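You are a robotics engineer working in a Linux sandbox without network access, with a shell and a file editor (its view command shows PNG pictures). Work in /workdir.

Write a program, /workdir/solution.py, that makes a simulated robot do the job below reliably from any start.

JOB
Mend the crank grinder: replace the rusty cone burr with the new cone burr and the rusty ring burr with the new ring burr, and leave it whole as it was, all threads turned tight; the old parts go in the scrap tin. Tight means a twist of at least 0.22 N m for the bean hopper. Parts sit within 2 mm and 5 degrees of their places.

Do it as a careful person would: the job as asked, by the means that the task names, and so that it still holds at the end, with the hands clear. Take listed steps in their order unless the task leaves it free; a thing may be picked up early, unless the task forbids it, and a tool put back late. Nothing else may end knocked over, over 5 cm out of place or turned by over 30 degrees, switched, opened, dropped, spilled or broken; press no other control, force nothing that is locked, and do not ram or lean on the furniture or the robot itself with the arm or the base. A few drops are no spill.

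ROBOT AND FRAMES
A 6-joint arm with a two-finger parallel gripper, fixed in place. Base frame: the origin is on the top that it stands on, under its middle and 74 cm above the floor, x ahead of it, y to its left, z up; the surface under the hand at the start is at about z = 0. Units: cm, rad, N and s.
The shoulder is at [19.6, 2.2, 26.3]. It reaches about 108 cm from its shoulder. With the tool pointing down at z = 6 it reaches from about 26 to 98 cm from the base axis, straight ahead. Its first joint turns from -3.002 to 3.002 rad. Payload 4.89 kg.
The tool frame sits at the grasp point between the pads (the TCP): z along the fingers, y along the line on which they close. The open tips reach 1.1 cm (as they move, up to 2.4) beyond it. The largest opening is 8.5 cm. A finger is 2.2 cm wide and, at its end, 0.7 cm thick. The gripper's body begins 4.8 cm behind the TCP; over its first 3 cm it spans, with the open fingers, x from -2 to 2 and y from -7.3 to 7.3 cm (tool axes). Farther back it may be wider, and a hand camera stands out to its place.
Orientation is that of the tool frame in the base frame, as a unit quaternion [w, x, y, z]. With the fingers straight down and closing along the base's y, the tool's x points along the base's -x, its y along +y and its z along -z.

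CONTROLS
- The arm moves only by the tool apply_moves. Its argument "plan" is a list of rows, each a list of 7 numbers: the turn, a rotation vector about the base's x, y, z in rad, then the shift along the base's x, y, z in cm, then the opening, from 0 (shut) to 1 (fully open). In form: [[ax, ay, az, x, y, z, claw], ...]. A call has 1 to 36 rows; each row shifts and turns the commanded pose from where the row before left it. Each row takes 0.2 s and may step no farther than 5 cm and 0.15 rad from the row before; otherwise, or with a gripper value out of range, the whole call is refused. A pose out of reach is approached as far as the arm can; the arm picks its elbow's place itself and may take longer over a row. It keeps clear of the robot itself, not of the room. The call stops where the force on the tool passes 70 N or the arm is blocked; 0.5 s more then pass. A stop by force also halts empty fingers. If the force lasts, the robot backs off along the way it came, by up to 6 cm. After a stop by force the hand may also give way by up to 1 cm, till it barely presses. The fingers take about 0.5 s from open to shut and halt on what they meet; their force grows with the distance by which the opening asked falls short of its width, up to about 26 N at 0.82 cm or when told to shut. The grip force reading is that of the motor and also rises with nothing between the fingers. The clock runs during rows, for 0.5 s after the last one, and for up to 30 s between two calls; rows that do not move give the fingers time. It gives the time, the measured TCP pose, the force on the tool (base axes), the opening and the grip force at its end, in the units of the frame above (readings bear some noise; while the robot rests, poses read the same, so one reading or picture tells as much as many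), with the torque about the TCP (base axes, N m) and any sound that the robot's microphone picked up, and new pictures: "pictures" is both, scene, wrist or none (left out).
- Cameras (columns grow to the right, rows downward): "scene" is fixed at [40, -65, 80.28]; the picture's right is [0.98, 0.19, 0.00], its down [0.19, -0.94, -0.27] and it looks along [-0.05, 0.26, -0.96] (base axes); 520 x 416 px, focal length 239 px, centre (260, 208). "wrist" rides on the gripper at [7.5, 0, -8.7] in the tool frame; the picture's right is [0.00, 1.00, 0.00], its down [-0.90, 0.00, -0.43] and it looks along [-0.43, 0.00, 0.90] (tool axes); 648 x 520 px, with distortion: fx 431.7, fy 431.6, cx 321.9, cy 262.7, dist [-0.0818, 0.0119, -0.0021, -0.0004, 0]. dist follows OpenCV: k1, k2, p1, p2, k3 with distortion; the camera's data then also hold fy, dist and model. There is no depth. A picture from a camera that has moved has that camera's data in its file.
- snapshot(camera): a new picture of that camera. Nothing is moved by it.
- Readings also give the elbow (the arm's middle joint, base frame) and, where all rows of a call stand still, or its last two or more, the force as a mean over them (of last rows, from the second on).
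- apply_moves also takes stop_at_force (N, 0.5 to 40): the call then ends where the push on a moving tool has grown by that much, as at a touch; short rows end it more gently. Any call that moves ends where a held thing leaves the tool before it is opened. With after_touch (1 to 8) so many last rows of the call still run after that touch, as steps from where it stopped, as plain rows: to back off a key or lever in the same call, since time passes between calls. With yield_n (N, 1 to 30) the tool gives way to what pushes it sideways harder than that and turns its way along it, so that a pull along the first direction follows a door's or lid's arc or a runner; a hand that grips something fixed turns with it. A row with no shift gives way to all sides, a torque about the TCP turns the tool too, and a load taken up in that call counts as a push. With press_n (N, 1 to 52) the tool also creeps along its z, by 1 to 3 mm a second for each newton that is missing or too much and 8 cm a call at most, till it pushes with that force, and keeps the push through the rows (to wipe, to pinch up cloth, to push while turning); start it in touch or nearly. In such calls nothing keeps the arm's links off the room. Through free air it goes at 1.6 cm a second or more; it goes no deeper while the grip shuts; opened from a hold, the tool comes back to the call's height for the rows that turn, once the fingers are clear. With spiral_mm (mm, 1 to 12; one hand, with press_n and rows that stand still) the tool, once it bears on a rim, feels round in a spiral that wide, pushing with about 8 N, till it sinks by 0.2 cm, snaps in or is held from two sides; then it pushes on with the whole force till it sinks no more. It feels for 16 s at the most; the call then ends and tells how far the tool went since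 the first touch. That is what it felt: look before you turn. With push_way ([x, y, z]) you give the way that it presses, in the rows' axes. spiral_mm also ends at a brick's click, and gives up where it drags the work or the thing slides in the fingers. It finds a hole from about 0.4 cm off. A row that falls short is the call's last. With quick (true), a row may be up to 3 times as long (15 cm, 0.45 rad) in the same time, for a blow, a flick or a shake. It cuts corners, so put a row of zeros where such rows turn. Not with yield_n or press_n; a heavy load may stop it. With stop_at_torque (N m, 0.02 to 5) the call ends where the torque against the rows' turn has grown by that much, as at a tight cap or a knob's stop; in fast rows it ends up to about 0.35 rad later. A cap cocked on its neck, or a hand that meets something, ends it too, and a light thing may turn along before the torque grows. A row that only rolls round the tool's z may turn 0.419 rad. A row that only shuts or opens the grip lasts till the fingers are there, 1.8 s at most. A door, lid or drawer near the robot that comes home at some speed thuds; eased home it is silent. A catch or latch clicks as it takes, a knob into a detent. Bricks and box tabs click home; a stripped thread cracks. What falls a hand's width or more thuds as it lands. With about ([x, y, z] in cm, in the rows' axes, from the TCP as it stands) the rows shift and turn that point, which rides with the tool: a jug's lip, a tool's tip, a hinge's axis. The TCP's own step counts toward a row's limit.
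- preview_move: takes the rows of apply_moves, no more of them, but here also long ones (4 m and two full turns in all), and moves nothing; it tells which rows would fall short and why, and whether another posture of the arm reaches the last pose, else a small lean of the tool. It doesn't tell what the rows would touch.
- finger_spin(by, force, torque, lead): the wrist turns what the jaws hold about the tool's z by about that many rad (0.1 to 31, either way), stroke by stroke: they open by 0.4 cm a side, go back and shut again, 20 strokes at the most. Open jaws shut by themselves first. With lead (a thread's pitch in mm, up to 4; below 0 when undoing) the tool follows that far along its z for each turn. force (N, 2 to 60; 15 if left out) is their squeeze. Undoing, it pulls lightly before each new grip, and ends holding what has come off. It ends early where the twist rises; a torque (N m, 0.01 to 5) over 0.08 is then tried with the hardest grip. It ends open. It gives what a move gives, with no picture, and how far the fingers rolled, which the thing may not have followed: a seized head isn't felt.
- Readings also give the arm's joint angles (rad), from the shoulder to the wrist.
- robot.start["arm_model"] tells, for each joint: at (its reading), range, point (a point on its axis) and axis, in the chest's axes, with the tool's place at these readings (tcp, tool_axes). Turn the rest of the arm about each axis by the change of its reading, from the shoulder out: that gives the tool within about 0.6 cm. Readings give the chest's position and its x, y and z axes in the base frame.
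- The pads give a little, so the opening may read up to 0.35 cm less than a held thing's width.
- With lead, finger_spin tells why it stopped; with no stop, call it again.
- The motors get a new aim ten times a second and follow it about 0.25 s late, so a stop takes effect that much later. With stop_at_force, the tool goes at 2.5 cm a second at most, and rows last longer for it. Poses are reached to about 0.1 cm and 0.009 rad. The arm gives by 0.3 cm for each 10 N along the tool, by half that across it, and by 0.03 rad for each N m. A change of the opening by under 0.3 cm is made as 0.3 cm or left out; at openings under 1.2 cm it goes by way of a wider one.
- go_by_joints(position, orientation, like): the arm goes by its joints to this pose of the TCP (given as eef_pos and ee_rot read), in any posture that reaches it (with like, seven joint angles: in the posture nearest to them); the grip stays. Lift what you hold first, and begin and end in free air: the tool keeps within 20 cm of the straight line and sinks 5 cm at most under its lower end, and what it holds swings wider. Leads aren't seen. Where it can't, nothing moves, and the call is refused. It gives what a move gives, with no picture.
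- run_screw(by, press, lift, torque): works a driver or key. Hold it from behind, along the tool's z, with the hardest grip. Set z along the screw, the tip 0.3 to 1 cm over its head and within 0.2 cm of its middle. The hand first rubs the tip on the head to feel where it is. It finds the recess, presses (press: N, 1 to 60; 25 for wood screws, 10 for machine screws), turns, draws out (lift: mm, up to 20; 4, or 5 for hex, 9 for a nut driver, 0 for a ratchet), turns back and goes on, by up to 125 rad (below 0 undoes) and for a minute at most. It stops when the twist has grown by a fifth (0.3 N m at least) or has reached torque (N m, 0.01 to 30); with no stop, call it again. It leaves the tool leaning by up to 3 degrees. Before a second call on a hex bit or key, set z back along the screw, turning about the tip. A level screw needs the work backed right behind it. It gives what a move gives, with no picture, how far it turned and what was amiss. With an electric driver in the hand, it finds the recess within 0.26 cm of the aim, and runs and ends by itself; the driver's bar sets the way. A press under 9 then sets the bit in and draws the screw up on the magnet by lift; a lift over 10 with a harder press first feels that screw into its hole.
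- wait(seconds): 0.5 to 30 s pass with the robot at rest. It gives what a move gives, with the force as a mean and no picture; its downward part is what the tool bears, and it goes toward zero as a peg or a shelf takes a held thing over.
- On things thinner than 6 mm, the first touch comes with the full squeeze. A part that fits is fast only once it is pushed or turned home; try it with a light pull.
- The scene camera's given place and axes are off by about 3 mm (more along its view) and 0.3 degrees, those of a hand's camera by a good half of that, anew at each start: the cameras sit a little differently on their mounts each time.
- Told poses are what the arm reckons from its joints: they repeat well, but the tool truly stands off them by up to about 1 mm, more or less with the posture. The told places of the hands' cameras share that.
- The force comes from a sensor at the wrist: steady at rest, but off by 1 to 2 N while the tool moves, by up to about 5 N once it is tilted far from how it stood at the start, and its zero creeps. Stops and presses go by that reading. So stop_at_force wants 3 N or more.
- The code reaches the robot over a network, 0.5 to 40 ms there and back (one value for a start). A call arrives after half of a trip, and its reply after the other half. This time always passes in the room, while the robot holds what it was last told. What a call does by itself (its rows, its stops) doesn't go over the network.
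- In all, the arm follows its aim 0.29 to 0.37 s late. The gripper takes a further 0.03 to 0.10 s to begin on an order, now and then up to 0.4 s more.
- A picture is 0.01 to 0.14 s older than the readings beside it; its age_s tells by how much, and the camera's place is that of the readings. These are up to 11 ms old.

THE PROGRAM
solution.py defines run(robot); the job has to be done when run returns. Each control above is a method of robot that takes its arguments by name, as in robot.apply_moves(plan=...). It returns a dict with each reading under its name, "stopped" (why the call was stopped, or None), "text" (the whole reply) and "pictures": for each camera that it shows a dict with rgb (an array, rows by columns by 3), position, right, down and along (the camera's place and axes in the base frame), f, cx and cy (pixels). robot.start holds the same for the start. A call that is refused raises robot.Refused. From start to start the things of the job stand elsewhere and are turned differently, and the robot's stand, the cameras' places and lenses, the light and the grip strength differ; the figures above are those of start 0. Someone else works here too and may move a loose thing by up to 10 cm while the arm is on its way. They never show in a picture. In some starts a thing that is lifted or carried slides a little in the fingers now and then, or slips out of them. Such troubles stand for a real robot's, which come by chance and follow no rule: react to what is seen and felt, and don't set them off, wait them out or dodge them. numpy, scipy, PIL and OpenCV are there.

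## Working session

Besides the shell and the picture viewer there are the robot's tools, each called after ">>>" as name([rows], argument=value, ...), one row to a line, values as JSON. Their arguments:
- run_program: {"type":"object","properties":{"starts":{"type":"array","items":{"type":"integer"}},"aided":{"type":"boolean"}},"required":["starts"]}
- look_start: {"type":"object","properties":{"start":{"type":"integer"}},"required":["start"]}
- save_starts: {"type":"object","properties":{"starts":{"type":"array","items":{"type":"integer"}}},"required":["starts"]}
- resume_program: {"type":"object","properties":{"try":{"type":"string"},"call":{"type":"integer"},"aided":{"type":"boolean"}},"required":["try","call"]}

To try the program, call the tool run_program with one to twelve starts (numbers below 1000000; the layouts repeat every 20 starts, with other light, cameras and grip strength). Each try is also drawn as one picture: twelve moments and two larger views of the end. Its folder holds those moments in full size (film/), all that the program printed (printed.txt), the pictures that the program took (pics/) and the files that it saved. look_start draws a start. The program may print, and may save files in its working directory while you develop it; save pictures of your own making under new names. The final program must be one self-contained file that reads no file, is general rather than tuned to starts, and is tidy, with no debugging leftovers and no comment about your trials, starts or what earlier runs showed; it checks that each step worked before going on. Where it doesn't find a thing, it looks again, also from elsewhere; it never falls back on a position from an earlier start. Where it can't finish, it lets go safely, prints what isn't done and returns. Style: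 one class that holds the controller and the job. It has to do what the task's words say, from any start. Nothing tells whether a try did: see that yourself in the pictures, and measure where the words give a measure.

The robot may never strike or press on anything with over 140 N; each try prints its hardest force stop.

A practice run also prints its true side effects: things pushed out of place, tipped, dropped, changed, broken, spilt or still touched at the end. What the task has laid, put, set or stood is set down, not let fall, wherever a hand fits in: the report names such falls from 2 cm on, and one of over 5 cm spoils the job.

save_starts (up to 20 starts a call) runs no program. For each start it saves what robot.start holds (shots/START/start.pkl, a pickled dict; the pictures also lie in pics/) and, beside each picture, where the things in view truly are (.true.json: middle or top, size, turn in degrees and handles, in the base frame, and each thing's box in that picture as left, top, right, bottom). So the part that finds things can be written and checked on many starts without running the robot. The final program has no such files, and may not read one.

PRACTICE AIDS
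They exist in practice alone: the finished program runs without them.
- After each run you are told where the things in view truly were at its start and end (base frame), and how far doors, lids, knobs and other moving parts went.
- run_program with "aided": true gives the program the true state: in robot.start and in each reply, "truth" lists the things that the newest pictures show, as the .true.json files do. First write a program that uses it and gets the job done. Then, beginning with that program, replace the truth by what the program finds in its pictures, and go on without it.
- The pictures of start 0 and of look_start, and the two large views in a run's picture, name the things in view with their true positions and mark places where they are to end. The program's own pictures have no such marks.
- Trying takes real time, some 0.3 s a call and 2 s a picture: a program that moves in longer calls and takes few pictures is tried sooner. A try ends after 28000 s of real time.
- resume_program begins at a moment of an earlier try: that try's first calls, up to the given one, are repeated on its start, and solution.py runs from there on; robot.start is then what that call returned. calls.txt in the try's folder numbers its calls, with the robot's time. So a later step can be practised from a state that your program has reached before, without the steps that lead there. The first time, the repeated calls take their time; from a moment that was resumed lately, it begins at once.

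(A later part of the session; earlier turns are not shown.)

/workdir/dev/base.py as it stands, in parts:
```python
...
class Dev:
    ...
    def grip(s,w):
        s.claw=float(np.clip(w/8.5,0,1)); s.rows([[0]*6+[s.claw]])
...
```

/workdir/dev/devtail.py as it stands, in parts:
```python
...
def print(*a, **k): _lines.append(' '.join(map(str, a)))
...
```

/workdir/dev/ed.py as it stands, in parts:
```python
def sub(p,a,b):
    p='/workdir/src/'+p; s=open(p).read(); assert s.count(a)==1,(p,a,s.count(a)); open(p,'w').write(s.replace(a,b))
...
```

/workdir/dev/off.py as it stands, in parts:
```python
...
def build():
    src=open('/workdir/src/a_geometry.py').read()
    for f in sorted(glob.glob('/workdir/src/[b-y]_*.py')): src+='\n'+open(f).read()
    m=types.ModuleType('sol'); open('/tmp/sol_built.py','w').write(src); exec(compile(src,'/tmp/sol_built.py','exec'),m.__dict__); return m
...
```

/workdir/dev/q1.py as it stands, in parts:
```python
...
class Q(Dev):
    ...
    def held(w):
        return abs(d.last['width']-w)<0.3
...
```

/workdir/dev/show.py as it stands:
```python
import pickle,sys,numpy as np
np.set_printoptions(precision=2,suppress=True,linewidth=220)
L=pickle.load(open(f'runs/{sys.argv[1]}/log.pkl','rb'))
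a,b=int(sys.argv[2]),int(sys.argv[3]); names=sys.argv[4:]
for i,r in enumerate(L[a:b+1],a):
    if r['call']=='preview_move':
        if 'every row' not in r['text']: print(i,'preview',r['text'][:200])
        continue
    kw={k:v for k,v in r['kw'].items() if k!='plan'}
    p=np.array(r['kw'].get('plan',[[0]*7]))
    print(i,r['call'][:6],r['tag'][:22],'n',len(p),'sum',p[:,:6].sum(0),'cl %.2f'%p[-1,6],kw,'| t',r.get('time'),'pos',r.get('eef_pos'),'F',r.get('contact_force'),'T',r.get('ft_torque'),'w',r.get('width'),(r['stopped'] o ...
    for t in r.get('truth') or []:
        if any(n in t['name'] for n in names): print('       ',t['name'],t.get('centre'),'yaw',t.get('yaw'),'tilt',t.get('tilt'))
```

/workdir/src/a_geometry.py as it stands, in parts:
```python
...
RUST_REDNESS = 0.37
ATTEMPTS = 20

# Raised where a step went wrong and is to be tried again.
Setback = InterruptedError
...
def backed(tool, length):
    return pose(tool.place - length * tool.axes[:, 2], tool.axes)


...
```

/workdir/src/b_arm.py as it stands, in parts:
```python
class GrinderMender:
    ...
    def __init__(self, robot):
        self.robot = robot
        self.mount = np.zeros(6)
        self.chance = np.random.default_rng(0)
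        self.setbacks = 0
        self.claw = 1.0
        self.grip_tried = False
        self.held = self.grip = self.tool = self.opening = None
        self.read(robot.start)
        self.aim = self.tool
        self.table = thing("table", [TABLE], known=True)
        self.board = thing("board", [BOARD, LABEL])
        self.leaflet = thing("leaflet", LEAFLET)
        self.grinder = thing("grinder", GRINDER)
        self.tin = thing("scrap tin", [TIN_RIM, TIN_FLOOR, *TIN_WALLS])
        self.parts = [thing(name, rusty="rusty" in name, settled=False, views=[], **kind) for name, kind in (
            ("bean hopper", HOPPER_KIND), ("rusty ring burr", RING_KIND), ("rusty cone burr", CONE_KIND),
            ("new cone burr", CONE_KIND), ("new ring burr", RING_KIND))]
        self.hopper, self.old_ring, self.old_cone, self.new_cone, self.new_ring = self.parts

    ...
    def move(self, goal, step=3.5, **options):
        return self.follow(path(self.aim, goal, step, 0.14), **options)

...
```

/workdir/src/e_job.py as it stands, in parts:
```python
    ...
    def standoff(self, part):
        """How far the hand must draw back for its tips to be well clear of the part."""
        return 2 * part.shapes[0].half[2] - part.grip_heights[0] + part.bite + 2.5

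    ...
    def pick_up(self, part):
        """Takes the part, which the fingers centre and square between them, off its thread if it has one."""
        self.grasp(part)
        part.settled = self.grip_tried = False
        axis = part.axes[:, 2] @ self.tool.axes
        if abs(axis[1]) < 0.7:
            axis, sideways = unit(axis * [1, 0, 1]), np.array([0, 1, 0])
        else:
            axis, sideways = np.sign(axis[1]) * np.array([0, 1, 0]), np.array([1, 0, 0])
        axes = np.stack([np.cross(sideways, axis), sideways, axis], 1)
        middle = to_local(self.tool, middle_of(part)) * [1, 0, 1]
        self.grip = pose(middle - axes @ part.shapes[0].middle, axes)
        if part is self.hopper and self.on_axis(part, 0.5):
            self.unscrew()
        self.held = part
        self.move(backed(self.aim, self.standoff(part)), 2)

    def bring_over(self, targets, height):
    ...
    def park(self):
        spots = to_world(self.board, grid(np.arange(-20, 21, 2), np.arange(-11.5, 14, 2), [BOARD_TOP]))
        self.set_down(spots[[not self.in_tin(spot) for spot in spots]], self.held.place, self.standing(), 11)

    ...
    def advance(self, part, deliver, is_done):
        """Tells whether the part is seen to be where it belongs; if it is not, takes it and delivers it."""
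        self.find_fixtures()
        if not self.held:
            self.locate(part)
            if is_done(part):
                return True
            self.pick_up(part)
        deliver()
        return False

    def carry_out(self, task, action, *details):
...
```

>>> run_program(starts=[148,150,155], aided=true)

```text
start 148: the program ran to its end; ended at 795 s after 384 calls; force stops 0; side effects: none; picture: runs/067_start148/film.png
truly, at the start (base frame, cm): new cone burr middle [28.6, -42.0, 2.8], turned 161.0 degrees; new ring burr middle [12.6, -37.3, 2.6], turned 157.0 degrees; bean hopper middle [19.5, -56.0, 17.8], turned -90.0 degrees; rusty cone burr middle [19.5, -56.0, 15.3], turned -90.0 degrees; rusty ring burr middle [19.5, -56.0, 15.1], turned -90.0 degrees; scrap tin top [16.5, -73.5, 1.5], turned -90.0 degrees; crank grinder middle [21.0, -56.0, 8.3], turned -90.0 degrees
truly, at the end (base frame, cm): bean hopper middle [19.4, -55.9, 17.7], turned -110.0 degrees; rusty cone burr middle [20.6, -72.6, 3.2], turned -58.0 degrees; rusty ring burr middle [14.5, -73.6, 3.0], turned -98.0 degrees; scrap tin top [16.5, -73.5, 1.5], turned -90.0 degrees; grinder crank middle [25.1, -63.1, 8.1], turned to -0.0 degrees (shut 0.0, open 360.0); crank grinder middle [20.9, -55.9, 8.3], turned -91.0 degrees; scrap tin middle [16.5, -73.5, 2.2], turned -90.0 degrees; grinder repair board middle [20.5, -56.0, 0.6], turned -90.0 degrees; grinder leaflet middle [48.8, -88.0, 13.3], turned -92.0 degrees
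truly, parts that move: grinder crank turns from 0 (shut) to 360 (open) degrees: 0 at the start, 0 to 0 on the way, -0 at the end
The grinder is mended. OK 0.0/0 0.0/0 0.1/341 real 1064 cpu 56 | setbacks 1

start 150: the program ran to its end; ended at 462 s after 255 calls; force stops 0; side effects: none; picture: runs/067_start150/film.png
truly, at the start (base frame, cm): new cone burr middle [28.5, -32.4, 2.8], turned 119.0 degrees; new ring burr middle [41.9, -46.0, 2.6], turned -16.0 degrees; bean hopper middle [29.5, -56.0, 17.8], turned -90.0 degrees; rusty cone burr middle [29.5, -56.0, 15.3], turned -90.0 degrees; rusty ring burr middle [29.5, -56.0, 15.1], turned -90.0 degrees; scrap tin top [26.5, -73.5, 1.5], turned -90.0 degrees
truly, at the end (base frame, cm): new cone burr middle [29.5, -56.0, 15.3], turned 89.0 degrees; new ring burr middle [41.3, -37.6, 2.6], turned -62.0 degrees; bean hopper middle [17.9, -40.2, 5.1], turned -94.0 degrees; rusty cone burr middle [30.4, -72.7, 3.2], turned -67.0 degrees; rusty ring burr middle [24.4, -73.6, 3.0], turned -98.0 degrees; scrap tin top [26.5, -73.5, 1.5], turned -90.0 degrees; crank grinder middle [31.0, -56.0, 8.3], turned -90.0 degrees; grinder crank middle [35.3, -63.1, 8.1], turned to 0.0 degrees (shut 0.0, open 360.0); grinder repair board middle [30.5, -56.0, 0.6], turned -90.0 degrees
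truly, parts that move: grinder crank turns from 0 (shut) to 360 (open) degrees: 0 at the start, 0 to 0 on the way, 0 at the end
  [251 t457 c0.0] lower:new ring above 0.04 z 1.23 err [ 0.52 -0.56  0.13] tilt 0/0 yaw -6 BAD 0.0/-1 25.2/28 23.4/356 real 598 cpu 41 | setbacks 21

start 155: the program ran to its end; ended at 442 s after 238 calls; force stops 0; side effects: none; picture: runs/067_start155/film.png
truly, at the start (base frame, cm): new cone burr middle [40.2, -47.0, 2.8], turned 73.0 degrees; new ring burr middle [37.0, -40.8, 2.6], turned 152.0 degrees; bean hopper middle [29.5, -56.0, 17.8], turned -90.0 degrees; rusty cone burr middle [29.5, -56.0, 15.3], turned -90.0 degrees; rusty ring burr middle [29.5, -56.0, 15.1], turned -90.0 degrees; scrap tin top [26.5, -73.5, 1.5], turned -90.0 degrees
truly, at the end (base frame, cm): new cone burr middle [29.5, -55.9, 15.3], turned 29.0 degrees; new ring burr middle [41.5, -37.5, 2.6], turned -163.0 degrees; bean hopper middle [24.0, -38.0, 5.1], turned -71.0 degrees; rusty cone burr middle [30.5, -74.5, 3.2], turned -67.0 degrees; rusty ring burr middle [24.5, -73.4, 3.0], turned 19.0 degrees; scrap tin top [26.5, -73.5, 1.5], turned -90.0 degrees; crank grinder middle [31.0, -56.0, 8.3], turned -90.0 degrees; grinder crank middle [35.3, -63.1, 8.1], turned to 0.0 degrees (shut 0.0, open 360.0); grinder repair board middle [30.5, -56.0, 0.6], turned -90.0 degrees
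truly, parts that move: grinder crank turns from 0 (shut) to 360 (open) degrees: 0 at the start, 0 to 0 on the way, 0 at the end
  [234 t436 c0.0] lower:new ring above 0.06 z 1.28 err [ 0.47 -0.46  0.18] tilt 0/0 yaw -1 BAD 0.1/-1 25.3/-73 22.7/19 real 549 cpu 41 | setbacks 21
```

```bash
cd /workdir; for s in 150 155; do echo == $s; sed -n '/MISJUDGED new cone/,$p' runs/067_start$s/trace.txt | cut -c1-190 | head -48; done; echo == 148; sed -n '/MISJUDGED new cone/,$p' runs/067_start148/trace.txt | cut -c1-170
```

```text
== 150
MISJUDGED new cone burr
  [160 t300 c0.0] lower:new cone above 0.36 z 15.76 err [-0.26  0.18  0.36] tilt 0/0 yaw 119.0
  [161 t312 c0.4] bring_to_axis:new cone SPIRAL z 15.26 err [-0.19  0.22  0.16] tilt 1/6 yaw 119.0 time: 311.5
  [162 t315 c0.0] turn:new cone -1.46 True row 16: roll 0.028 z 14.89 Tz -0.01 err [-0.05  0.26  0.19] tilt 1/6 yaw 87.0
  [163 t317 c0.0] turn:new cone 0.13 False row - roll -0.100 z 14.94 Tz -0.01 err [-0.07  0.28  0.14] tilt 1/6 yaw 94.0
Trying again to fit the new cone burr: it does not go home.
  [172 t333 c0.0] lower:new cone above 0.14 z 1.34 err [-0.16  0.2   0.14] tilt 0/5 yaw 100.0
  [182 t345 c0.5] inspect:new cone True 0.86 G[-19.8   2.6   2.8] z 1.06 err [ 0.02 -0.13 -0.04] tilt 0/0 yaw 100.0
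  [191 t358 c1.2] pick_up:new cone w 1.60 grip [-0.03 -0.    4.25] skew 0.1 lean 0 roll 0.6
  [195 t363 c0.0] measure_grip:new cone 0.56 grip [0.01 0.04 4.24] skew 0.4 err [-0.   -0.11 -0.01] tilt 0/1 yaw 84.0
  [198 t370 c0.0] lower:new cone above -1.83 z 13.57 err [-0.05 -0.17 -0.03] tilt 0/1 yaw 84.0
  [199 t372 c0.0] turn:new cone 1.46 True row 9:  roll 0.402 z 13.57 Tz 0.01 err [-0.02 -0.17 -0.03] tilt 0/0 yaw 97.0
  [200 t373 c0.0] turn:new cone -0.13 False row - roll 0.529 z 13.57 Tz 0.0 err [-0.03 -0.16 -0.03] tilt 0/0 yaw 89.0
  [224 t404 c2.2] inspect:new cone True 0.68 G[-0.1  0.  15.3] z 13.62 err [-0.07 -0.16  0.02] tilt 0/0 yaw 89.0 | grinder err [-0.06 -0.15 -0.05] tilt 0/0 yaw -90.0 off [-0.   -0.01]
  [231 t419 c0.6] inspect:new ring True 0.80 G[-10.   12.5   2.5] z 1.00 err [ 0.01 -0.18 -0.1 ] tilt 0/0 yaw -16.0
  [240 t432 c1.2] pick_up:new ring w 4.32 grip [-0.    0.    3.73] skew 0.1 lean 0 roll -1.1
MISJUDGED new ring burr
Trying again to fit the new ring burr: the hand finds no clear way.
Trying again to fit the new ring burr: the hand finds no clear way.
Trying again to fit the new ring burr: the hand finds no clear way.
Trying again to fit the new ring burr: the hand finds no clear way.
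Trying again to fit the new ring burr: the hand finds no clear way.
Trying again to fit the new ring burr: the hand finds no clear way.
Trying again to fit the new ring burr: the hand finds no clear way.
Trying again to fit the new ring burr: the hand finds no clear way.
Trying again to fit the new ring burr: the hand finds no clear way.
Trying again to fit the new ring burr: the hand finds no clear way.
Trying again to fit the new ring burr: the hand finds no clear way.
Trying again to fit the new ring burr: the hand finds no clear way.
Trying again to fit the new ring burr: the hand finds no clear way.
Trying again to fit the new ring burr: the hand finds no clear way.
Trying again to fit the new ring burr: the hand finds no clear way.
Trying again to fit the new ring burr: the hand finds no clear way.
Trying again to fit the new ring burr: the hand finds no clear way.
Trying again to fit the new ring burr: the hand finds no clear way.
Trying again to fit the new ring burr: the hand finds no clear way.
Trying again to fit the new ring burr: the hand finds no clear way.
Stopped: too many setbacks. Not done: fit the new ring burr; screw the hopper on tight; check that the rusty ring burr is still in the tin; check that the rusty cone burr is still in the tin
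  [251 t457 c0.0] lower:new ring above 0.04 z 1.23 err [ 0.52 -0.56  0.13] tilt 0/0 yaw -61.0
BAD 0.0/-1 25.2/28 23.4/356 real 598 cpu 41
== 155
MISJUDGED new cone burr
  [193 t358 c0.0] lower:new cone above 0.19 z 15.59 err [0.23 0.43 0.19] tilt 0/0 yaw 28.0
  [194 t366 c0.4] bring_to_axis:new cone SPIRAL z 13.76 err [0.26 0.43 0.16] tilt 0/0 yaw 29.0 time: 365.6
  [195 t367 c0.0] turn:new cone 1.46 True row 7:  roll 0.482 z 13.74 Tz 0.02 err [0.09 0.49 0.14] tilt 0/0 yaw 37.0
  [196 t369 c0.0] turn:new cone -0.13 False row - roll 0.615 z 13.74 Tz 0.0 err [0.14 0.48 0.14] tilt 0/0 yaw 29.0
  [207 t381 c0.5] search:new cone 1 tilts reach 3: 0.62 at G[-0.  -0.  15.4] err [-0.1  -0.01  0.12] tilt 0/0 yaw 29.0
  [207 t381 c1.6] inspect:new cone True 0.62 G[-0.  -0.  15.4] z 13.72 err [-0.1  -0.    0.12] tilt 0/0 yaw 29.0 | grinder err [-0.09  0.08 -0.05] tilt 0/0 yaw -90.0 off [-0.02 -0.01]
  [214 t396 c0.5] inspect:new ring True 0.75 G[-15.2   7.5   2.5] z 1.02 err [-0.07  0.06 -0.08] tilt 0/0 yaw 152.0
  [223 t411 c1.4] pick_up:new ring w 4.33 grip [ 0.05 -0.    3.7 ] skew 0.3 lean 0 roll 0.4
MISJUDGED new ring burr
Trying again to fit the new ring burr: the hand finds no clear way.
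Trying again to fit the new ring burr: the hand finds no clear way.
Trying again to fit the new ring burr: the hand finds no clear way.
Trying again to fit the new ring burr: the hand finds no clear way.
Trying again to fit the new ring burr: the hand finds no clear way.
Trying again to fit the new ring burr: the hand finds no clear way.
Trying again to fit the new ring burr: the hand finds no clear way.
Trying again to fit the new ring burr: the hand finds no clear way.
Trying again to fit the new ring burr: the hand finds no clear way.
Trying again to fit the new ring burr: the hand finds no clear way.
Trying again to fit the new ring burr: the hand finds no clear way.
Trying again to fit the new ring burr: the hand finds no clear way.
Trying again to fit the new ring burr: the hand finds no clear way.
Trying again to fit the new ring burr: the hand finds no clear way.
Trying again to fit the new ring burr: the hand finds no clear way.
Trying again to fit the new ring burr: the hand finds no clear way.
Trying again to fit the new ring burr: the hand finds no clear way.
Trying again to fit the new ring burr: the hand finds no clear way.
Trying again to fit the new ring burr: the hand finds no clear way.
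Trying again to fit the new ring burr: the hand finds no clear way.
Stopped: too many setbacks. Not done: fit the new ring burr; screw the hopper on tight; check that the rusty ring burr is still in the tin; check that the rusty cone burr is still in the tin
  [234 t436 c0.0] lower:new ring above 0.06 z 1.28 err [ 0.47 -0.46  0.18] tilt 0/0 yaw -163.0
BAD 0.1/-1 25.3/-73 22.7/19 real 549 cpu 41
== 148
MISJUDGED new cone burr
  [160 t314 c0.0] lower:new cone above 0.21 z 15.61 err [-0.33  0.28  0.21] tilt 0/0 yaw 160.0
  [161 t322 c0.4] bring_to_axis:new cone SPIRAL z 14.98 err [-0.28  0.19  0.18] tilt 1/13 yaw 154.0 time: 321.6
  [162 t323 c0.0] turn:new cone -1.46 True row 4:  roll -0.683 z 14.88 Tz -0.09 err [-0.27  0.25  0.18] tilt 1/11 yaw 151.0
  [163 t324 c0.0] turn:new cone 0.13 False row - roll -0.808 z 14.89 Tz -0.15 err [-0.29  0.17  0.19] tilt 1/9 yaw 153.0
Trying again to fit the new cone burr: it does not go home.
  [172 t341 c0.0] lower:new cone above 0.26 z 1.45 err [-0.29  0.08  0.15] tilt 0/8 yaw 174.0
  [182 t356 c0.6] inspect:new cone True 0.62 G[-13.9  12.5   2.7] z 0.99 err [-0.06 -0.12 -0.11] tilt 0/0 yaw 173.0
  [191 t372 c1.5] pick_up:new cone w 1.57 grip [ 0.01 -0.    4.34] skew 0.1 lean 0 roll -0.5
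  [195 t377 c0.0] measure_grip:new cone 0.56 grip [ 0.02 -0.01  4.31] skew 0.5 err [-0.   -0.06 -0.02] tilt 1/0 yaw 174.0
  [198 t383 c0.0] lower:new cone above -0.39 z 15.01 err [-0.04 -0.09 -0.09] tilt 0/1 yaw 174.0
  [199 t386 c0.0] turn:new cone -1.46 True row 16: roll -0.165 z 14.27 Tz 0.01 err [-0.04 -0.11 -0.03] tilt 0/0 yaw 142.0
  [200 t388 c0.0] turn:new cone 0.13 False row - roll -0.296 z 14.27 Tz 0.0 err [-0.03 -0.11 -0.03] tilt 0/0 yaw 150.0
  [211 t402 c1.3] inspect:new cone True 0.69 G[-0.   0.  15.3] z 13.57 err [-0.04 -0.1  -0.03] tilt 0/0 yaw 150.0 | grinder err [-0.05 -0.11 -0.05] tilt 0/0 yaw -90.0 off
  [230 t438 c1.4] inspect:new ring True 0.63 G[-18.8  -6.8   2.5] z 1.04 err [-0.02 -0.09 -0.06] tilt 0/0 yaw 157.0
  [239 t452 c1.2] pick_up:new ring w 4.29 grip [ 0.04 -0.    3.76] skew 0.2 lean 0 roll 0.6
MISJUDGED new ring burr
  [246 t462 c0.0] lower:new ring above 0.21 z 15.11 err [-0.55 -0.5   0.11] tilt 0/0 yaw 157.0
  [247 t478 c0.4] bring_to_axis:new ring SPIRAL z 14.24 err [-0.53 -0.58  0.04] tilt 1/5 yaw 159.0 time: 477.8
  [248 t485 c0.0] turn:new ring 3.35 True row 23: roll -0.217 z 14.24 Tz 0.02 err [ 0.13 -0.72  0.04] tilt 1/0 yaw -146.0
  [249 t486 c0.0] turn:new ring -0.03 False row - roll -0.182 z 14.24 Tz 0.01 err [ 0.1  -0.71  0.04] tilt 1/0 yaw -148.0
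  [260 t498 c0.6] search:new ring 1 tilts reach 4: 0.42 at G[-0.3 -0.3 16.9] err [-0.32  0.2   1.16] tilt 0/0 yaw -148.0
  [260 t498 c8.9] search:new ring 19 tilts reach 4: 0.81 at G[-0.1 -0.  15.6] err [-0.01 -0.06 -0.09] tilt 0/0 yaw -148.0
  [260 t498 c10.4] inspect:new ring True 0.80 G[-0.1 -0.  15.6] z 14.11 err [-0.01 -0.06 -0.09] tilt 0/0 yaw -148.0 | grinder err [-0.1  -0.1  -0.05] tilt 0/0 yaw -90.0 o
  [269 t523 c0.4] pick_up:new ring w 4.32 grip [0.05 0.   3.8 ] skew 0.1 lean 0 roll -0.5
  [273 t526 c0.0] measure_grip:new ring 0.70 grip [-0.03  0.    3.82] skew 0.5 err [-0.02 -0.1  -0.11] tilt 1/0 yaw -133.0
  [276 t532 c0.0] lower:new ring above -0.84 z 14.06 err [ 0.07 -0.05 -0.14] tilt 0/1 yaw -133.0
  [278 t541 c0.0] turn:new ring -3.35 True row 4:  roll 0.904 z 13.91 Tz -0.02 err [-0.09 -0.03 -0.19] tilt 0/0 yaw 135.0
  [279 t542 c0.0] turn:new ring 0.03 False row - roll 0.875 z 13.90 Tz -0.02 err [-0.08 -0.02 -0.2 ] tilt 0/0 yaw 136.0
  [290 t555 c1.3] inspect:new ring True 0.79 G[ 0.   0.  15.6] z 14.09 err [-0.05 -0.04 -0.11] tilt 0/0 yaw 137.0 | grinder err [-0.05 -0.12 -0.05] tilt 0/0 yaw -90.0 off
  [299 t570 c0.4] pick_up:new ring w 4.32 grip [-0.02 -0.    3.73] skew 0.1 lean 0 roll -0.5
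  [303 t574 c0.0] measure_grip:new ring 0.70 grip [-0.07 -0.04  3.79] skew 0.8 err [-0.04 -0.06 -0.04] tilt 1/0 yaw 152.0
  [306 t580 c0.0] lower:new ring above -0.86 z 14.05 err [-0.04 -0.09 -0.15] tilt 0/0 yaw 152.0
  [307 t586 c0.0] turn:new ring -3.35 True row 29: roll 0.393 z 13.73 Tz 0.0 err [-0.12 -0.1  -0.27] tilt 0/1 yaw 90.0
  [308 t587 c0.0] turn:new ring 0.03 False row - roll 0.365 z 13.77 Tz 0.01 err [-0.11 -0.1  -0.23] tilt 0/1 yaw 91.0
  [319 t600 c1.1] inspect:new ring True 0.79 G[-0.1  0.  15.1] z 13.58 err [-0.05 -0.07 -0.02] tilt 0/0 yaw 91.0 | grinder err [-0.06 -0.08 -0.05] tilt 0/0 yaw -90.0 off 
  [326 t614 c0.5] inspect:bean hopper True 0.84 G[-20.    2.5   5.1] z 1.13 err [-0.02 -0.05  0.03] tilt 0/0 yaw -84.0
  [335 t630 c1.4] pick_up:bean hopper w 5.89 grip [0.01 0.   5.6 ] skew 0.0 lean 0 roll 0.6
MISJUDGED bean hopper
  [341 t638 c0.0] lower:bean hopper above 1.71 z 16.71 err [0.5  0.48 0.21] tilt 0/2 yaw -99.0
  [342 t646 c0.3] bring_to_axis:bean hopper SPIRAL z 14.96 err [0.52 0.48 0.15] tilt 2/9 yaw -98.0 time: 645.9
  [346 t738 c0.1] screw_in: True [17.628, 1.379]
  [355 t749 c1.4] inspect:bean hopper True 0.82 G[-0.1 -0.  17.7] z 13.72 err [ 0.   -0.11  0.02] tilt 0/0 yaw -109.0 | grinder err [-0.01 -0.04 -0.05] tilt 0/0 yaw -91.0
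  [364 t764 c0.0] turn:bean hopper -0.17 True row 5:  roll -0.521 z 13.74 Tz -0.08 err [ 0.01 -0.12  0.04] tilt 0/0 yaw -109.0
  [365 t766 c0.0] turn:bean hopper -0.09 False row - roll -0.455 z 13.74 Tz 0.8 err [ 0.01 -0.12  0.04] tilt 0/0 yaw -110.0
  [375 t782 c0.5] inspect:rusty ring True 0.83 G[17.5 -5.   3. ] z 1.47 err [-0.03 -0.05 -0.03] tilt 0/0 yaw -98.0
  [382 t792 c0.4] inspect:rusty cone True 0.78 G[16.6  1.   3.2] z 1.51 err [-0.08 -0.08  0.01] tilt 0/0 yaw -58.0
The grinder is mended.
OK 0.0/0 0.0/0 0.1/341 real 1064 cpu 56
```

```bash
cd /workdir && cp src_063/*.py src/ && ./py - <<'E'
from ed import *
sub('a_geometry.py','''ATTEMPTS = 20
''','''ATTEMPTS, TRIES_PER_GRIP = 24, 2
''')
sub('b_arm.py','''        self.setbacks = 0
''','''        self.setbacks = self.tries_in_grip = 0
''')
sub('e_job.py','''        self.held = part
        self.move(backed(self.aim, self.standoff(part)), 2)
''','''        self.held, self.tries_in_grip = part, 0
        self.move(backed(self.aim, self.standoff(part)), 2)
''')
sub('e_job.py','''        """Tells whether the part is seen to be where it belongs; if it is not, takes it and delivers it."""
''','''        """Tells whether the part is seen to be where it belongs; if it is not, takes it and delivers it.

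        A part that can't be delivered as it is held is set down, to be taken afresh.
        """
''')
sub('e_job.py','''        deliver()
        return False
''','''        self.tries_in_grip += 1
        if self.tries_in_grip > TRIES_PER_GRIP:
            self.park()
        else:
            deliver()
        return False
''')
E
cat > dev/misjudge.py <<'E'
def _prepare(m):
    pick, measure, scrap = m.pick_up, m.measure_grip, m.scrap; count = {}; blind = [False]
    def p(part):
        blind[0] = False
        pick(part); count[part.name] = count.get(part.name, 0) + 1
        if 'rusty' not in part.name and count[part.name] == (2 if part is m.hopper else 1) and not (part is m.hopper and not m.new_ring.settled):
            blind[0] = True; m.grip.place = m.grip.place + [{'new cone burr': 0.45, 'new ring burr': -0.7}.get(part.name, 0.8), 0, -0.2]
            print('MISJUDGED', part.name)
    def s():
        if count[m.held.name] == 1: raise Setback('FORCED no way into the tin')
        scrap()
    m.pick_up = p; m.scrap = s
    m.measure_grip = lambda view: None if blind[0] else measure(view)
E
awk 'length>120' src/*.py; diff -r src_063 src; ./build.sh dev dev/misjudge.py
```

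```text
diff -r src_063/a_geometry.py src/a_geometry.py
87c87
< ATTEMPTS = 20
---
> ATTEMPTS, TRIES_PER_GRIP = 24, 2
diff -r src_063/b_arm.py src/b_arm.py
9c9
<         self.setbacks = 0
---
>         self.setbacks = self.tries_in_grip = 0
diff -r src_063/e_job.py src/e_job.py
99c99
<         self.held = part
---
>         self.held, self.tries_in_grip = part, 0
274c274,277
<         """Tells whether the part is seen to be where it belongs; if it is not, takes it and delivers it."""
---
>         """Tells whether the part is seen to be where it belongs; if it is not, takes it and delivers it.
> 
>         A part that can't be delivered as it is held is set down, to be taken afresh.
>         """
281c284,288
<         deliver()
---
>         self.tries_in_grip += 1
>         if self.tries_in_grip > TRIES_PER_GRIP:
>             self.park()
>         else:
>             deliver()
1334 /tmp/final.py
```

>>> run_program(starts=[150,155,148,152], aided=true)

```text
start 150: the program ran to its end; ended at 13468 s after 8691 calls; force stops 0; side effects: grinder hopper on the floor; picture: runs/068_start150/film.png
truly, at the start (base frame, cm): new cone burr middle [28.5, -32.4, 2.8], turned 119.0 degrees; new ring burr middle [41.9, -46.0, 2.6], turned -16.0 degrees; bean hopper middle [29.5, -56.0, 17.8], turned -90.0 degrees; rusty cone burr middle [29.5, -56.0, 15.3], turned -90.0 degrees; rusty ring burr middle [29.5, -56.0, 15.1], turned -90.0 degrees; scrap tin top [26.5, -73.5, 1.5], turned -90.0 degrees
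truly, at the end (base frame, cm): new cone burr middle [29.5, -56.0, 15.3], turned 90.0 degrees; new ring burr middle [29.5, -56.0, 15.1], turned -89.0 degrees; bean hopper middle [-101.4, 47.3, -71.0], turned -49.0 degrees; rusty cone burr middle [30.5, -74.7, 3.2], turned -99.0 degrees; rusty ring burr middle [24.4, -73.6, 3.0], turned -101.0 degrees; scrap tin top [26.5, -73.5, 1.5], turned -90.0 degrees; crank grinder middle [31.0, -56.0, 8.3], turned -90.0 degrees; grinder repair board middle [30.5, -56.0, 0.6], turned -90.0 degrees; grinder crank middle [35.3, -63.1, 8.1], turned to 0.0 degrees (shut 0.0, open 360.0)
truly, parts that move: grinder crank turns from 0 (shut) to 360 (open) degrees: 0 at the start, 0 to 0 on the way, 0 at the end; vacuum jar lid turns from 0 (shut) to 100 (open) degrees: 0 at the start, 0 to 0 on the way, 0 at the end; vacuum pump knob slides from 0 (shut) to 30 (open) mm: -0 at the start, -0 to -0 on the way, -0 at the end
Stopped: too many setbacks. Not done: screw the hopper on tight; check that the rusty ring BAD 0.0/0 0.0/1 188.9/41 real 16252 cpu 5881 | setbacks 31

start 155: the program ran to its end; ended at 847 s after 413 calls; force stops 0; side effects: none; picture: runs/068_start155/film.png
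truly, at the start (base frame, cm): new cone burr middle [40.2, -47.0, 2.8], turned 73.0 degrees; new ring burr middle [37.0, -40.8, 2.6], turned 152.0 degrees; bean hopper middle [29.5, -56.0, 17.8], turned -90.0 degrees; rusty cone burr middle [29.5, -56.0, 15.3], turned -90.0 degrees; rusty ring burr middle [29.5, -56.0, 15.1], turned -90.0 degrees; scrap tin top [26.5, -73.5, 1.5], turned -90.0 degrees
truly, at the end (base frame, cm): new ring burr middle [29.4, -55.8, 15.1], turned -90.0 degrees; bean hopper middle [29.4, -55.9, 17.7], turned 141.0 degrees; rusty cone burr middle [30.5, -72.6, 3.2], turned 59.0 degrees; rusty ring burr middle [24.5, -72.5, 3.0], turned -134.0 degrees; scrap tin top [26.5, -73.5, 1.5], turned -90.0 degrees; grinder crank middle [35.0, -63.1, 8.1], turned to -0.0 degrees (shut 0.0, open 360.0); crank grinder middle [30.9, -55.9, 8.3], turned -91.0 degrees; scrap tin middle [26.5, -73.5, 2.2], turned -90.0 degrees; grinder repair board middle [30.5, -56.0, 0.6], turned -90.0 degrees; grinder leaflet middle [58.7, -87.0, 13.3], turned -89.0 degrees
truly, parts that move: grinder crank turns from 0 (shut) to 360 (open) degrees: 0 at the start, 0 to 0 on the way, -0 at the end; vacuum jar lid turns from 0 (shut) to 100 (open) degrees: 0 at the start, 0 to 0 on the way, 0 at the end; vacuum pump knob slides from 0 (shut) to 30 (open) mm: -0 at the start, -0 to -0 on the way, -0 at the end
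The grinder is mended. OK 0.0/0 0.1/1 0.1/232 real 1119 cpu 64 | setbacks 7

start 148: the program ran to its end; ended at 857 s after 410 calls; force stops 0; side effects: none; picture: runs/068_start148/film.png
truly, at the start (base frame, cm): new cone burr middle [28.6, -42.0, 2.8], turned 161.0 degrees; new ring burr middle [12.6, -37.3, 2.6], turned 157.0 degrees; bean hopper middle [19.5, -56.0, 17.8], turned -90.0 degrees; rusty cone burr middle [19.5, -56.0, 15.3], turned -90.0 degrees; rusty ring burr middle [19.5, -56.0, 15.1], turned -90.0 degrees; scrap tin top [16.5, -73.5, 1.5], turned -90.0 degrees; crank grinder middle [21.0, -56.0, 8.3], turned -90.0 degrees
truly, at the end (base frame, cm): bean hopper middle [19.3, -55.6, 17.7], turned 128.0 degrees; rusty cone burr middle [20.4, -75.6, 3.2], turned -11.0 degrees; rusty ring burr middle [15.5, -73.6, 3.0], turned -7.0 degrees; scrap tin top [16.5, -73.5, 1.5], turned -90.0 degrees; grinder crank middle [24.8, -63.0, 8.1], turned to -0.0 degrees (shut 0.0, open 360.0); scrap tin middle [16.5, -73.5, 2.2], turned -90.0 degrees; crank grinder middle [20.8, -55.7, 8.3], turned -93.0 degrees; grinder repair board middle [20.5, -56.0, 0.6], turned -90.0 degrees; grinder leaflet middle [48.8, -88.0, 13.3], turned -92.0 degrees
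truly, parts that move: grinder crank turns from 0 (shut) to 360 (open) degrees: 0 at the start, 0 to 0 on the way, -0 at the end; vacuum jar lid turns from 0 (shut) to 100 (open) degrees: 0 at the start, 0 to 0 on the way, 0 at the end
The grinder is mended. OK 0.0/1 0.0/-1 0.1/221 real 1086 cpu 80 | setbacks 8

start 152: the program ran to its end; ended at 889 s after 430 calls; force stops 0; side effects: none; picture: runs/068_start152/film.png
truly, at the start (base frame, cm): new cone burr middle [21.4, -45.9, 2.8], turned -129.0 degrees; new ring burr middle [32.5, -36.3, 2.6], turned -36.0 degrees; bean hopper middle [19.5, -56.0, 17.8], turned -90.0 degrees; rusty cone burr middle [19.5, -56.0, 15.3], turned -90.0 degrees; rusty ring burr middle [19.5, -56.0, 15.1], turned -90.0 degrees; scrap tin top [16.5, -73.5, 1.5], turned -90.0 degrees; crank grinder middle [21.0, -56.0, 8.3], turned -90.0 degrees
truly, at the end (base frame, cm): new cone burr middle [19.5, -55.9, 15.3], turned 31.0 degrees; new ring burr middle [19.5, -55.9, 15.1], turned 89.0 degrees; bean hopper middle [19.5, -55.9, 17.7], turned -104.0 degrees; rusty cone burr middle [20.6, -72.5, 3.2], turned 37.0 degrees; rusty ring burr middle [14.7, -73.5, 3.0], turned -37.0 degrees; scrap tin top [16.6, -73.5, 1.5], turned -90.0 degrees; grinder crank middle [25.2, -63.1, 8.1], turned to 0.0 degrees (shut 0.0, open 360.0); crank grinder middle [21.0, -55.9, 8.3], turned -91.0 degrees; scrap tin middle [16.6, -73.5, 2.2], turned -90.0 degrees; grinder repair board middle [20.6, -56.0, 0.6], turned -90.0 degrees; grinder leaflet middle [48.5, -89.0, 13.3], turned -90.0 degrees
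truly, parts that move: grinder crank turns from 0 (shut) to 360 (open) degrees: 0 at the start, 0 to 0 on the way, 0 at the end
The grinder is mended. OK 0.0/2 0.0/0 0.1/347 real 1216 cpu 59 | setbacks 7
```

```bash
cd /workdir; sed -n '/MISJUDGED bean hopper/,$p' runs/068_start150/trace.txt | cut -c1-200 | head -40; echo ...; grep "Trying\|Stopped" runs/068_start150/trace.txt | uniq -c; grep -c "inspect:bean hopper True" runs/068_start150/trace.txt; grep "inspect:bean hopper True" runs/068_start150/trace.txt | cut -c1-120 | tail -22; du -sh runs/068_start150; df -h /workdir | tail -1
```

```text
MISJUDGED bean hopper
Trying again to screw the hopper on tight: it slipped out of the fingers.
  [356 t629 c2.2] search:bean hopper 1 tilts reach 13: 0.21 at G[-27.5 -18.8   3.9] err [ 1.2  -0.8   0.94] tilt 0/90 yaw 22.0
  [356 t629 c4.3] search:bean hopper 2 tilts reach 13: 0.63 at G[-28.  -20.2   3. ] err [-0.22 -0.24 -0.04] tilt 91/90 yaw 22.0
  [363 t650 c0.4] inspect:bean hopper True 0.69 G[-28.1 -20.1   3. ] z 3.01 err [-0.12 -0.16 -0.01] tilt 90/90 yaw 22.0
  [372 t668 c0.9] pick_up:bean hopper w 5.92 grip [ 3.24 -0.    4.49] skew 39.9 lean 50 roll -0.3
Trying again to screw the hopper on tight: it slipped out of the fingers.
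  [395 t692 c2.1] search:bean hopper 1 tilts reach 13: 0.12 at G[-27.6 -11.    3.8] err [119.75 -75.98  74.76] tilt 0/90 yaw -49.0
  [395 t692 c3.8] search:bean hopper 2 tilts reach 13: 0.30 at G[-20.7 -11.1   4. ] err [119.58 -82.82  75.03] tilt 89/90 yaw -49.0
  [395 t692 c26.8] search:bean hopper 12 tilts reach 13: 0.30 at G[-20.7 -11.2   4. ] err [119.58 -82.82  75.04] tilt 89/90 yaw -49.0
  [402 t734 c1.2] search:bean hopper 1 tilts reach 7: 0.12 at G[-22.  -12.8   5.1] err [117.93 -81.58  76.09] tilt 0/90 yaw -49.0
  [402 t734 c12.5] search:bean hopper 19 tilts reach 7: 0.29 at G[-20.6 -11.8   4.7] err [118.97 -82.94  75.72] tilt 102/90 yaw -49.0
  [402 t734 c14.2] inspect:bean hopper False 0.10 G[-20.7 -11.2   4. ] z 3.98 err [119.58 -82.82  75.04] tilt 89/90 yaw -49.0
  [412 t764 c1.8] search:bean hopper 1 tilts reach 13: 0.17 at G[-5.2 -3.8  7. ] err [127.   -98.34  77.96] tilt 0/90 yaw -49.0
  [412 t764 c4.7] search:bean hopper 2 tilts reach 13: 0.23 at G[-7.8  3.7  3.7] err [134.48 -95.67  74.73] tilt 86/90 yaw -49.0
  [412 t764 c24.5] search:bean hopper 12 tilts reach 13: 0.28 at G[-2.9 -3.1  4.9] err [ 127.71 -100.6    75.87] tilt 73/90 yaw -49.0
  [509 t806 c1.6] search:bean hopper 1 tilts reach 13: 0.12 at G[-10.4 -18.4   4. ] err [112.34 -93.14  75.05] tilt 0/90 yaw -49.0
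  [509 t806 c3.9] search:bean hopper 2 tilts reach 13: 0.33 at G[-15.6 -19.6   2.6] err [111.18 -88.02  73.62] tilt 88/90 yaw -49.0
  [509 t806 c22.6] search:bean hopper 12 tilts reach 13: 0.32 at G[-13.4 -19.6   2.7] err [111.19 -90.22  73.67] tilt 88/90 yaw -49.0
  [516 t852 c1.1] search:bean hopper 1 tilts reach 7: 0.06 at G[ -9.9 -20.1   3.9] err [110.66 -93.73  74.92] tilt 0/90 yaw -49.0
  [516 t852 c9.6] search:bean hopper 19 tilts reach 7: 0.32 at G[-20.  -12.3   3.4] err [118.43 -83.6   74.44] tilt 100/90 yaw -49.0
  [516 t852 c11.1] inspect:bean hopper False 0.06 G[-13.4 -19.6   2.7] z 2.55 err [111.19 -90.22  73.67] tilt 88/90 yaw -49.0
  [526 t879 c2.3] search:bean hopper 1 tilts reach 13: 0.20 at G[ 0.1 -0.8 18.8] err [ 130.05 -103.66   89.78] tilt 0/90 yaw -49.0
  [526 t879 c4.7] search:bean hopper 2 tilts reach 13: 0.13 at G[-8.  -3.4  3.9] err [127.41 -95.57  74.9 ] tilt 89/90 yaw -49.0
  [535 t899 c1.7] search:bean hopper 1 tilts reach 13: 0.12 at G[-27.6   0.2   3.9] err [130.91 -75.95  74.92] tilt 0/90 yaw -49.0
  [535 t899 c3.5] search:bean hopper 2 tilts reach 13: 0.28 at G[-28.5   0.6   2.8] err [131.26 -75.    73.8 ] tilt 90/90 yaw -49.0
  [544 t921 c2.2] search:bean hopper 1 tilts reach 13: 0.17 at G[ 13.1 -14.3   5.2] err [ 116.51 -116.69   76.16] tilt 0/90 yaw -49.0
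  [544 t921 c3.4] search:bean hopper 2 tilts reach 13: 0.13 at G[-12.9 -38.    2.7] err [ 92.75 -90.75  73.71] tilt 96/90 yaw -49.0
  [553 t944 c1.9] search:bean hopper 1 tilts reach 13: 0.13 at G[-23.   15.5   5.1] err [146.17 -80.48  76.11] tilt 3/90 yaw -49.0
  [553 t944 c3.0] search:bean hopper 2 tilts reach 13: 0.19 at G[-22.9  13.2   4.6] err [143.92 -80.57  75.64] tilt 84/90 yaw -49.0
  [562 t965 c2.0] search:bean hopper 1 tilts reach 13: 0.21 at G[-1.4  5.8 17.4] err [ 136.59 -102.13   88.42] tilt 0/90 yaw -49.0
  [562 t965 c4.3] search:bean hopper 2 tilts reach 13: 0.22 at G[-7.6  6.   4.1] err [136.76 -95.91  75.12] tilt 87/90 yaw -49.0
Trying again to screw the hopper on tight: the hand finds no clear way.
  [624 t990 c1.9] search:bean hopper 1 tilts reach 13: 0.14 at G[-22.  -13.6   5.1] err [117.17 -81.52  76.14] tilt 0/90 yaw -49.0
  [624 t990 c3.6] search:bean hopper 2 tilts reach 13: 0.28 at G[ -1.7 -12.1   4.1] err [ 118.74 -101.83   75.09] tilt 91/90 yaw -49.0
  [624 t990 c24.9] search:bean hopper 12 tilts reach 13: 0.27 at G[ -4.  -12.    4.1] err [118.8  -99.59  75.06] tilt 92/90 yaw -49.0
  [720 t1034 c2.0] search:bean hopper 1 tilts reach 13: 0.09 at G[-18.  -14.1   5.1] err [116.6  -85.54  76.13] tilt 0/90 yaw -49.0
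  [720 t1034 c3.8] search:bean hopper 2 tilts reach 13: 0.25 at G[-14.7 -20.    2.5] err [110.71 -88.86  73.55] tilt 92/90 yaw -49.0
  [720 t1034 c25.5] search:bean hopper 12 tilts reach 13: 0.25 at G[-14.8 -19.6   2.3] err [111.15 -88.78  73.35] tilt 91/90 yaw -49.0
  [732 t1078 c2.2] search:bean hopper 1 tilts reach 13: 0.12 at G[-27.8   2.5   3.9] err [133.18 -75.66  74.88] tilt 0/90 yaw -49.0
...
      2 Trying again to put the rusty ring burr in the tin: FORCED no way into the tin.
      2 Trying again to put the rusty cone burr in the tin: FORCED no way into the tin.
      1 Trying again to fit the new ring burr: something has been moved.
      2 Trying again to fit the new ring burr: the hand finds no clear way.
      2 Trying again to screw the hopper on tight: it slipped out of the fingers.
     22 Trying again to screw the hopper on tight: the hand finds no clear way.
      1 Stopped: too many setbacks. Not done: screw the hopper on tight; check that the rusty ring burr is still in the tin; check that the rusty cone burr is still in the tin.
4
  [26 t56 c1.9] inspect:bean hopper True 0.85 G[-0.1  0.1 17.8] z 13.81 err [-0.03 -0.15  0.01] tilt 0/0 yaw -90.0 | gri
  [69 t168 c0.5] inspect:bean hopper True 0.80 G[-15.9 -11.5   5.1] z 1.11 err [-0.04 -0.18  0.01] tilt 0/0 yaw -95.0
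  [332 t592 c0.5] inspect:bean hopper True 0.81 G[-15.9 -11.5   5.1] z 1.15 err [-0.02 -0.18  0.05] tilt 0/0 yaw -95.0
  [363 t650 c0.4] inspect:bean hopper True 0.69 G[-28.1 -20.1   3. ] z 3.01 err [-0.12 -0.16 -0.01] tilt 90/90 yaw 22.0
626M	runs/068_start150
/dev/vda        252G  6.6G   75G   9% /
```

```bash
cd /workdir && python3 dev/show.py 068_start150 336 346 hopper | cut -c1-330; echo; python3 dev/show.py 068_start150 363 386 hopper | cut -c1-330
```

```text
336 apply_ pick_up:bean hopper n 2 sum [-0.    0.    0.   -0.01  0.01 -5.45] cl 0.98 {'stop_at_force': 12} | t 599.7 pos [17.9, -40.41, 13.52] F [0.0, 0.3, 0.3] T [-0.06, -0.01, 0.01] w 8.51  []
        bean hopper [17.9, -40.2, 5.1] yaw -95.0 tilt 0
337 apply_ pick_up:bean hopper n 1 sum [0. 0. 0. 0. 0. 0.] cl 0.98 {'pictures': 'wrist'} | t 600.5 pos [17.9, -40.41, 13.53] F [-0.3, 0.4, 0.1] T [-0.07, -0.05, 0.0] w 8.51  []
        bean hopper [17.9, -40.2, 5.1] yaw -95.0 tilt 0
338 apply_ pick_up:bean hopper n 1 sum [-0.    0.    0.   -0.02  0.02 -1.03] cl 0.98 {} | t 601.4 pos [17.9, -40.36, 12.48] F [0.0, 0.7, -0.3] T [-0.1, -0.02, 0.01] w 8.51  []
        bean hopper [17.9, -40.2, 5.1] yaw -95.0 tilt 0
339 apply_ pick_up:bean hopper n 12 sum [-0.    0.    0.   -0.01 -0.01 -5.7 ] cl 0.98 {'stop_at_force': 7} | t 604.4 pos [17.89, -40.37, 6.84] F [-0.2, 0.8, 0.0] T [-0.12, -0.03, -0.01] w 8.51  []
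        bean hopper [17.9, -40.2, 5.1] yaw -95.0 tilt 0
340 apply_ pick_up:bean hopper n 1 sum [0. 0. 0. 0. 0. 0.] cl 0.00 {} | t 606.0 pos [17.89, -40.37, 6.86] F [0.1, 0.2, -0.1] T [-0.09, 0.02, -0.01] w 5.92  []
        bean hopper [18.0, -40.3, 5.1] yaw -95.0 tilt 0
341 apply_ pick_up:bean hopper n 4 sum [0.   0.   0.   0.01 0.01 6.7 ] cl 0.00 {} | t 607.4 pos [17.89, -40.35, 13.52] F [-0.2, 0.4, -1.2] T [-0.06, -0.04, -0.01] w 5.92  []
        bean hopper [17.9, -40.2, 11.8] yaw -95.0 tilt 0
343 apply_ bring_to_axis:bean hop n 4 sum [ 0.   0.   0.   0.   0.  11.5] cl 0.00 {} | t 608.9 pos [17.88, -40.32, 25.07] F [-0.3, 0.5, -0.7] T [-0.1, -0.04, -0.03] w 0.91 stopped in row 4: the held thing left the tool; the commanded pose is  ['heard: thud']
        bean hopper [9.9, -37.7, 4.8] yaw -133.0 tilt 157
344 wait bring_to_axis:bean hop n 1 sum [0 0 0 0 0 0] cl 0.00 {'seconds': 1} | t 610.4 pos [17.88, -40.31, 25.05] F [0.0, 0.5, -0.1] T [-0.07, -0.02, -0.03] w 0.0  []
        bean hopper [9.1, -28.1, 3.0] yaw 22.0 tilt 90
345 apply_  n 3 sum [0.   0.   0.   0.01 0.   5.  ] cl 0.00 {} | t 611.6 pos [17.88, -40.29, 30.14] F [-0.2, 0.7, -0.5] T [-0.11, -0.03, -0.03] w 0.0  []
        bean hopper [9.3, -28.0, 3.0] yaw 22.0 tilt 90
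346 apply_  n 1 sum [0. 0. 0. 0. 0. 0.] cl 1.00 {} | t 613.0 pos [17.88, -40.29, 30.12] F [-0.1, 0.5, -0.8] T [-0.09, -0.02, -0.02] w 8.51  []
        bean hopper [9.3, -28.0, 3.0] yaw 22.0 tilt 90

363 apply_ inspect:bean hopper n 1 sum [0. 0. 0. 0. 0. 0.] cl 1.00 {'pictures': 'wrist'} | t 649.6 pos [9.75, -28.52, 16.84] F [0.0, 0.7, -0.2] T [-0.11, 0.0, -0.02] w 8.51  []
        bean hopper [9.3, -28.0, 3.0] yaw 22.0 tilt 90
365 apply_ pick_up:bean hopper n 1 sum [0. 0. 0. 0. 0. 0.] cl 0.98 {} | t 651.3 pos [9.75, -28.52, 16.84] F [-0.2, 0.5, 0.1] T [-0.1, -0.03, -0.02] w 8.51  []
        bean hopper [9.3, -28.0, 3.0] yaw 22.0 tilt 90
366 apply_ pick_up:bean hopper n 20 sum [ 1.16 -0.55  2.06  1.92 -5.83  0.  ] cl 0.98 {} | t 655.9 pos [11.67, -34.33, 16.82] F [-1.5, -1.3, 1.0] T [-0.08, -0.27, -0.19] w 8.51  []
        bean hopper [9.3, -28.0, 3.0] yaw 22.0 tilt 90
367 apply_ pick_up:bean hopper n 3 sum [ 0.    0.    0.   -0.01 -0.   -9.15] cl 0.98 {'stop_at_force': 12} | t 660.2 pos [11.64, -34.35, 7.67] F [-1.7, -1.7, 0.9] T [-0.03, -0.28, -0.21] w 8.51  []
        bean hopper [9.3, -28.0, 3.0] yaw 22.0 tilt 90
368 apply_ pick_up:bean hopper n 1 sum [0. 0. 0. 0. 0. 0.] cl 0.98 {'pictures': 'wrist'} | t 661.0 pos [11.64, -34.35, 7.68] F [-1.6, -1.6, 0.9] T [-0.04, -0.28, -0.21] w 8.51  []
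        bean hopper [9.3, -28.0, 3.0] yaw 22.0 tilt 90
369 apply_ pick_up:bean hopper n 1 sum [ 0.    0.    0.   -0.25  0.75 -0.61] cl 0.98 {} | t 661.9 pos [11.45, -33.64, 7.11] F [-1.6, -1.9, 0.5] T [0.02, -0.28, -0.22] w 8.51  []
        bean hopper [9.3, -28.0, 3.0] yaw 22.0 tilt 90
370 apply_ pick_up:bean hopper n 12 sum [ 0.   -0.   -0.   -1.64  4.09 -3.66] cl 0.98 {'stop_at_force': 7} | t 664.9 pos [9.79, -29.54, 3.38] F [-1.5, -2.0, 1.1] T [-0.03, -0.31, -0.22] w 8.51  []
        bean hopper [9.3, -28.0, 3.0] yaw 22.0 tilt 90
371 apply_ pick_up:bean hopper n 1 sum [0. 0. 0. 0. 0. 0.] cl 0.00 {} | t 666.5 pos [9.79, -29.54, 3.4] F [-1.2, -1.7, 0.9] T [0.0, -0.25, -0.18] w 5.92  []
        bean hopper [9.2, -28.0, 3.0] yaw 23.0 tilt 90
372 apply_ pick_up:bean hopper n 4 sum [-0.   -0.    0.    1.92 -4.78  4.29] cl 0.00 {} | t 667.9 pos [11.69, -34.3, 7.69] F [-1.7, -1.8, 0.0] T [0.01, -0.29, -0.26] w 5.92  []
        bean hopper [11.1, -32.7, 7.3] yaw 23.0 tilt 90
373 preview would fall short: row 4, 5, 6 (row 4: the arm would meet the robot's body; short by 1.1 cm and 0.349 rad; no clear posture reaches the last pose from here; it does with the tool turned by [0.227, 0.40
374 preview would fall short: row 4, 5, 6 (row 4: the arm would meet the robot's body; short by 0.7 cm and 0.244 rad; no clear posture reaches the last pose from here; it does with the tool turned by [0.122, 0.20
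375 preview would fall short: row 4, 5, 6 (row 4: the arm would meet the robot's body; short by 0.8 cm and 0.297 rad; no clear posture reaches the last pose from here; it does with the tool turned by [0.122, 0.20
376 preview would fall short: row 4, 5, 6 (row 4: the arm would meet the robot's body; short by 1.1 cm and 0.279 rad; no clear posture reaches the last pose from here; it does with the tool turned by [0.0, 0.209,
377 preview would fall short: row 4, 5, 6 (row 4: the arm would meet the robot's body; short by 1.4 cm and 0.314 rad; no clear posture reaches the last pose from here; it does with the tool turned by [0.0, 0.209,
378 preview would fall short: row 4, 5, 6 (row 4: the arm would meet the robot's body; short by 1.0 cm and 0.122 rad; another posture of the arm reaches the last pose)
380 apply_  n 3 sum [0.   0.   0.   0.   0.   7.31] cl 0.00 {} | t 669.5 pos [11.67, -34.23, 14.97] F [-1.3, -1.6, -0.5] T [0.04, -0.21, -0.2] w 5.92  []
        bean hopper [11.1, -32.7, 14.6] yaw 22.0 tilt 90
381 apply_  n 13 sum [-1.66  0.01 -0.46  8.3  -3.6   0.01] cl 0.00 {} | t 671.6 pos [16.1, -36.49, 14.95] F [0.4, -0.7, -0.2] T [0.05, 0.02, -0.05] w 0.0 stopped in row 8: the held thing left the tool; the commanded pose is  ['heard: thud']
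        bean hopper [-16.8, -40.6, -0.2] yaw -173.0 tilt 81
382 wait  n 1 sum [0 0 0 0 0 0] cl 0.00 {'seconds': 1} | t 673.1 pos [16.08, -36.51, 15.0] F [0.6, -0.5, 0.2] T [0.02, 0.05, -0.03] w 0.0  ['heard: thud, thud']
        bean hopper [-60.1, 0.6, -71.0] yaw -48.0 tilt 90
383 apply_  n 1 sum [ 0.    0.    0.    0.84 -1.34  0.  ] cl 0.00 {'stop_at_force': 12} | t 674.3 pos [16.96, -37.84, 14.89] F [0.6, -0.8, -0.3] T [0.06, 0.08, -0.03] w 0.0  []
        bean hopper [-74.1, 16.4, -71.0] yaw -48.0 tilt 90
384 apply_  n 3 sum [ 0.    0.    0.    1.44 -0.07  4.79] cl 0.00 {} | t 675.5 pos [18.4, -37.86, 19.77] F [0.6, -1.0, -0.7] T [0.09, 0.08, -0.05] w 0.0  []
        bean hopper [-84.9, 28.6, -71.0] yaw -49.0 tilt 90
385 apply_  n 1 sum [0. 0. 0. 0. 0. 0.] cl 1.00 {} | t 676.9 pos [18.41, -37.86, 19.75] F [0.4, -0.9, -0.8] T [0.08, 0.06, -0.06] w 8.51  []
        bean hopper [-94.1, 39.0, -71.0] yaw 131.0 tilt 90
```

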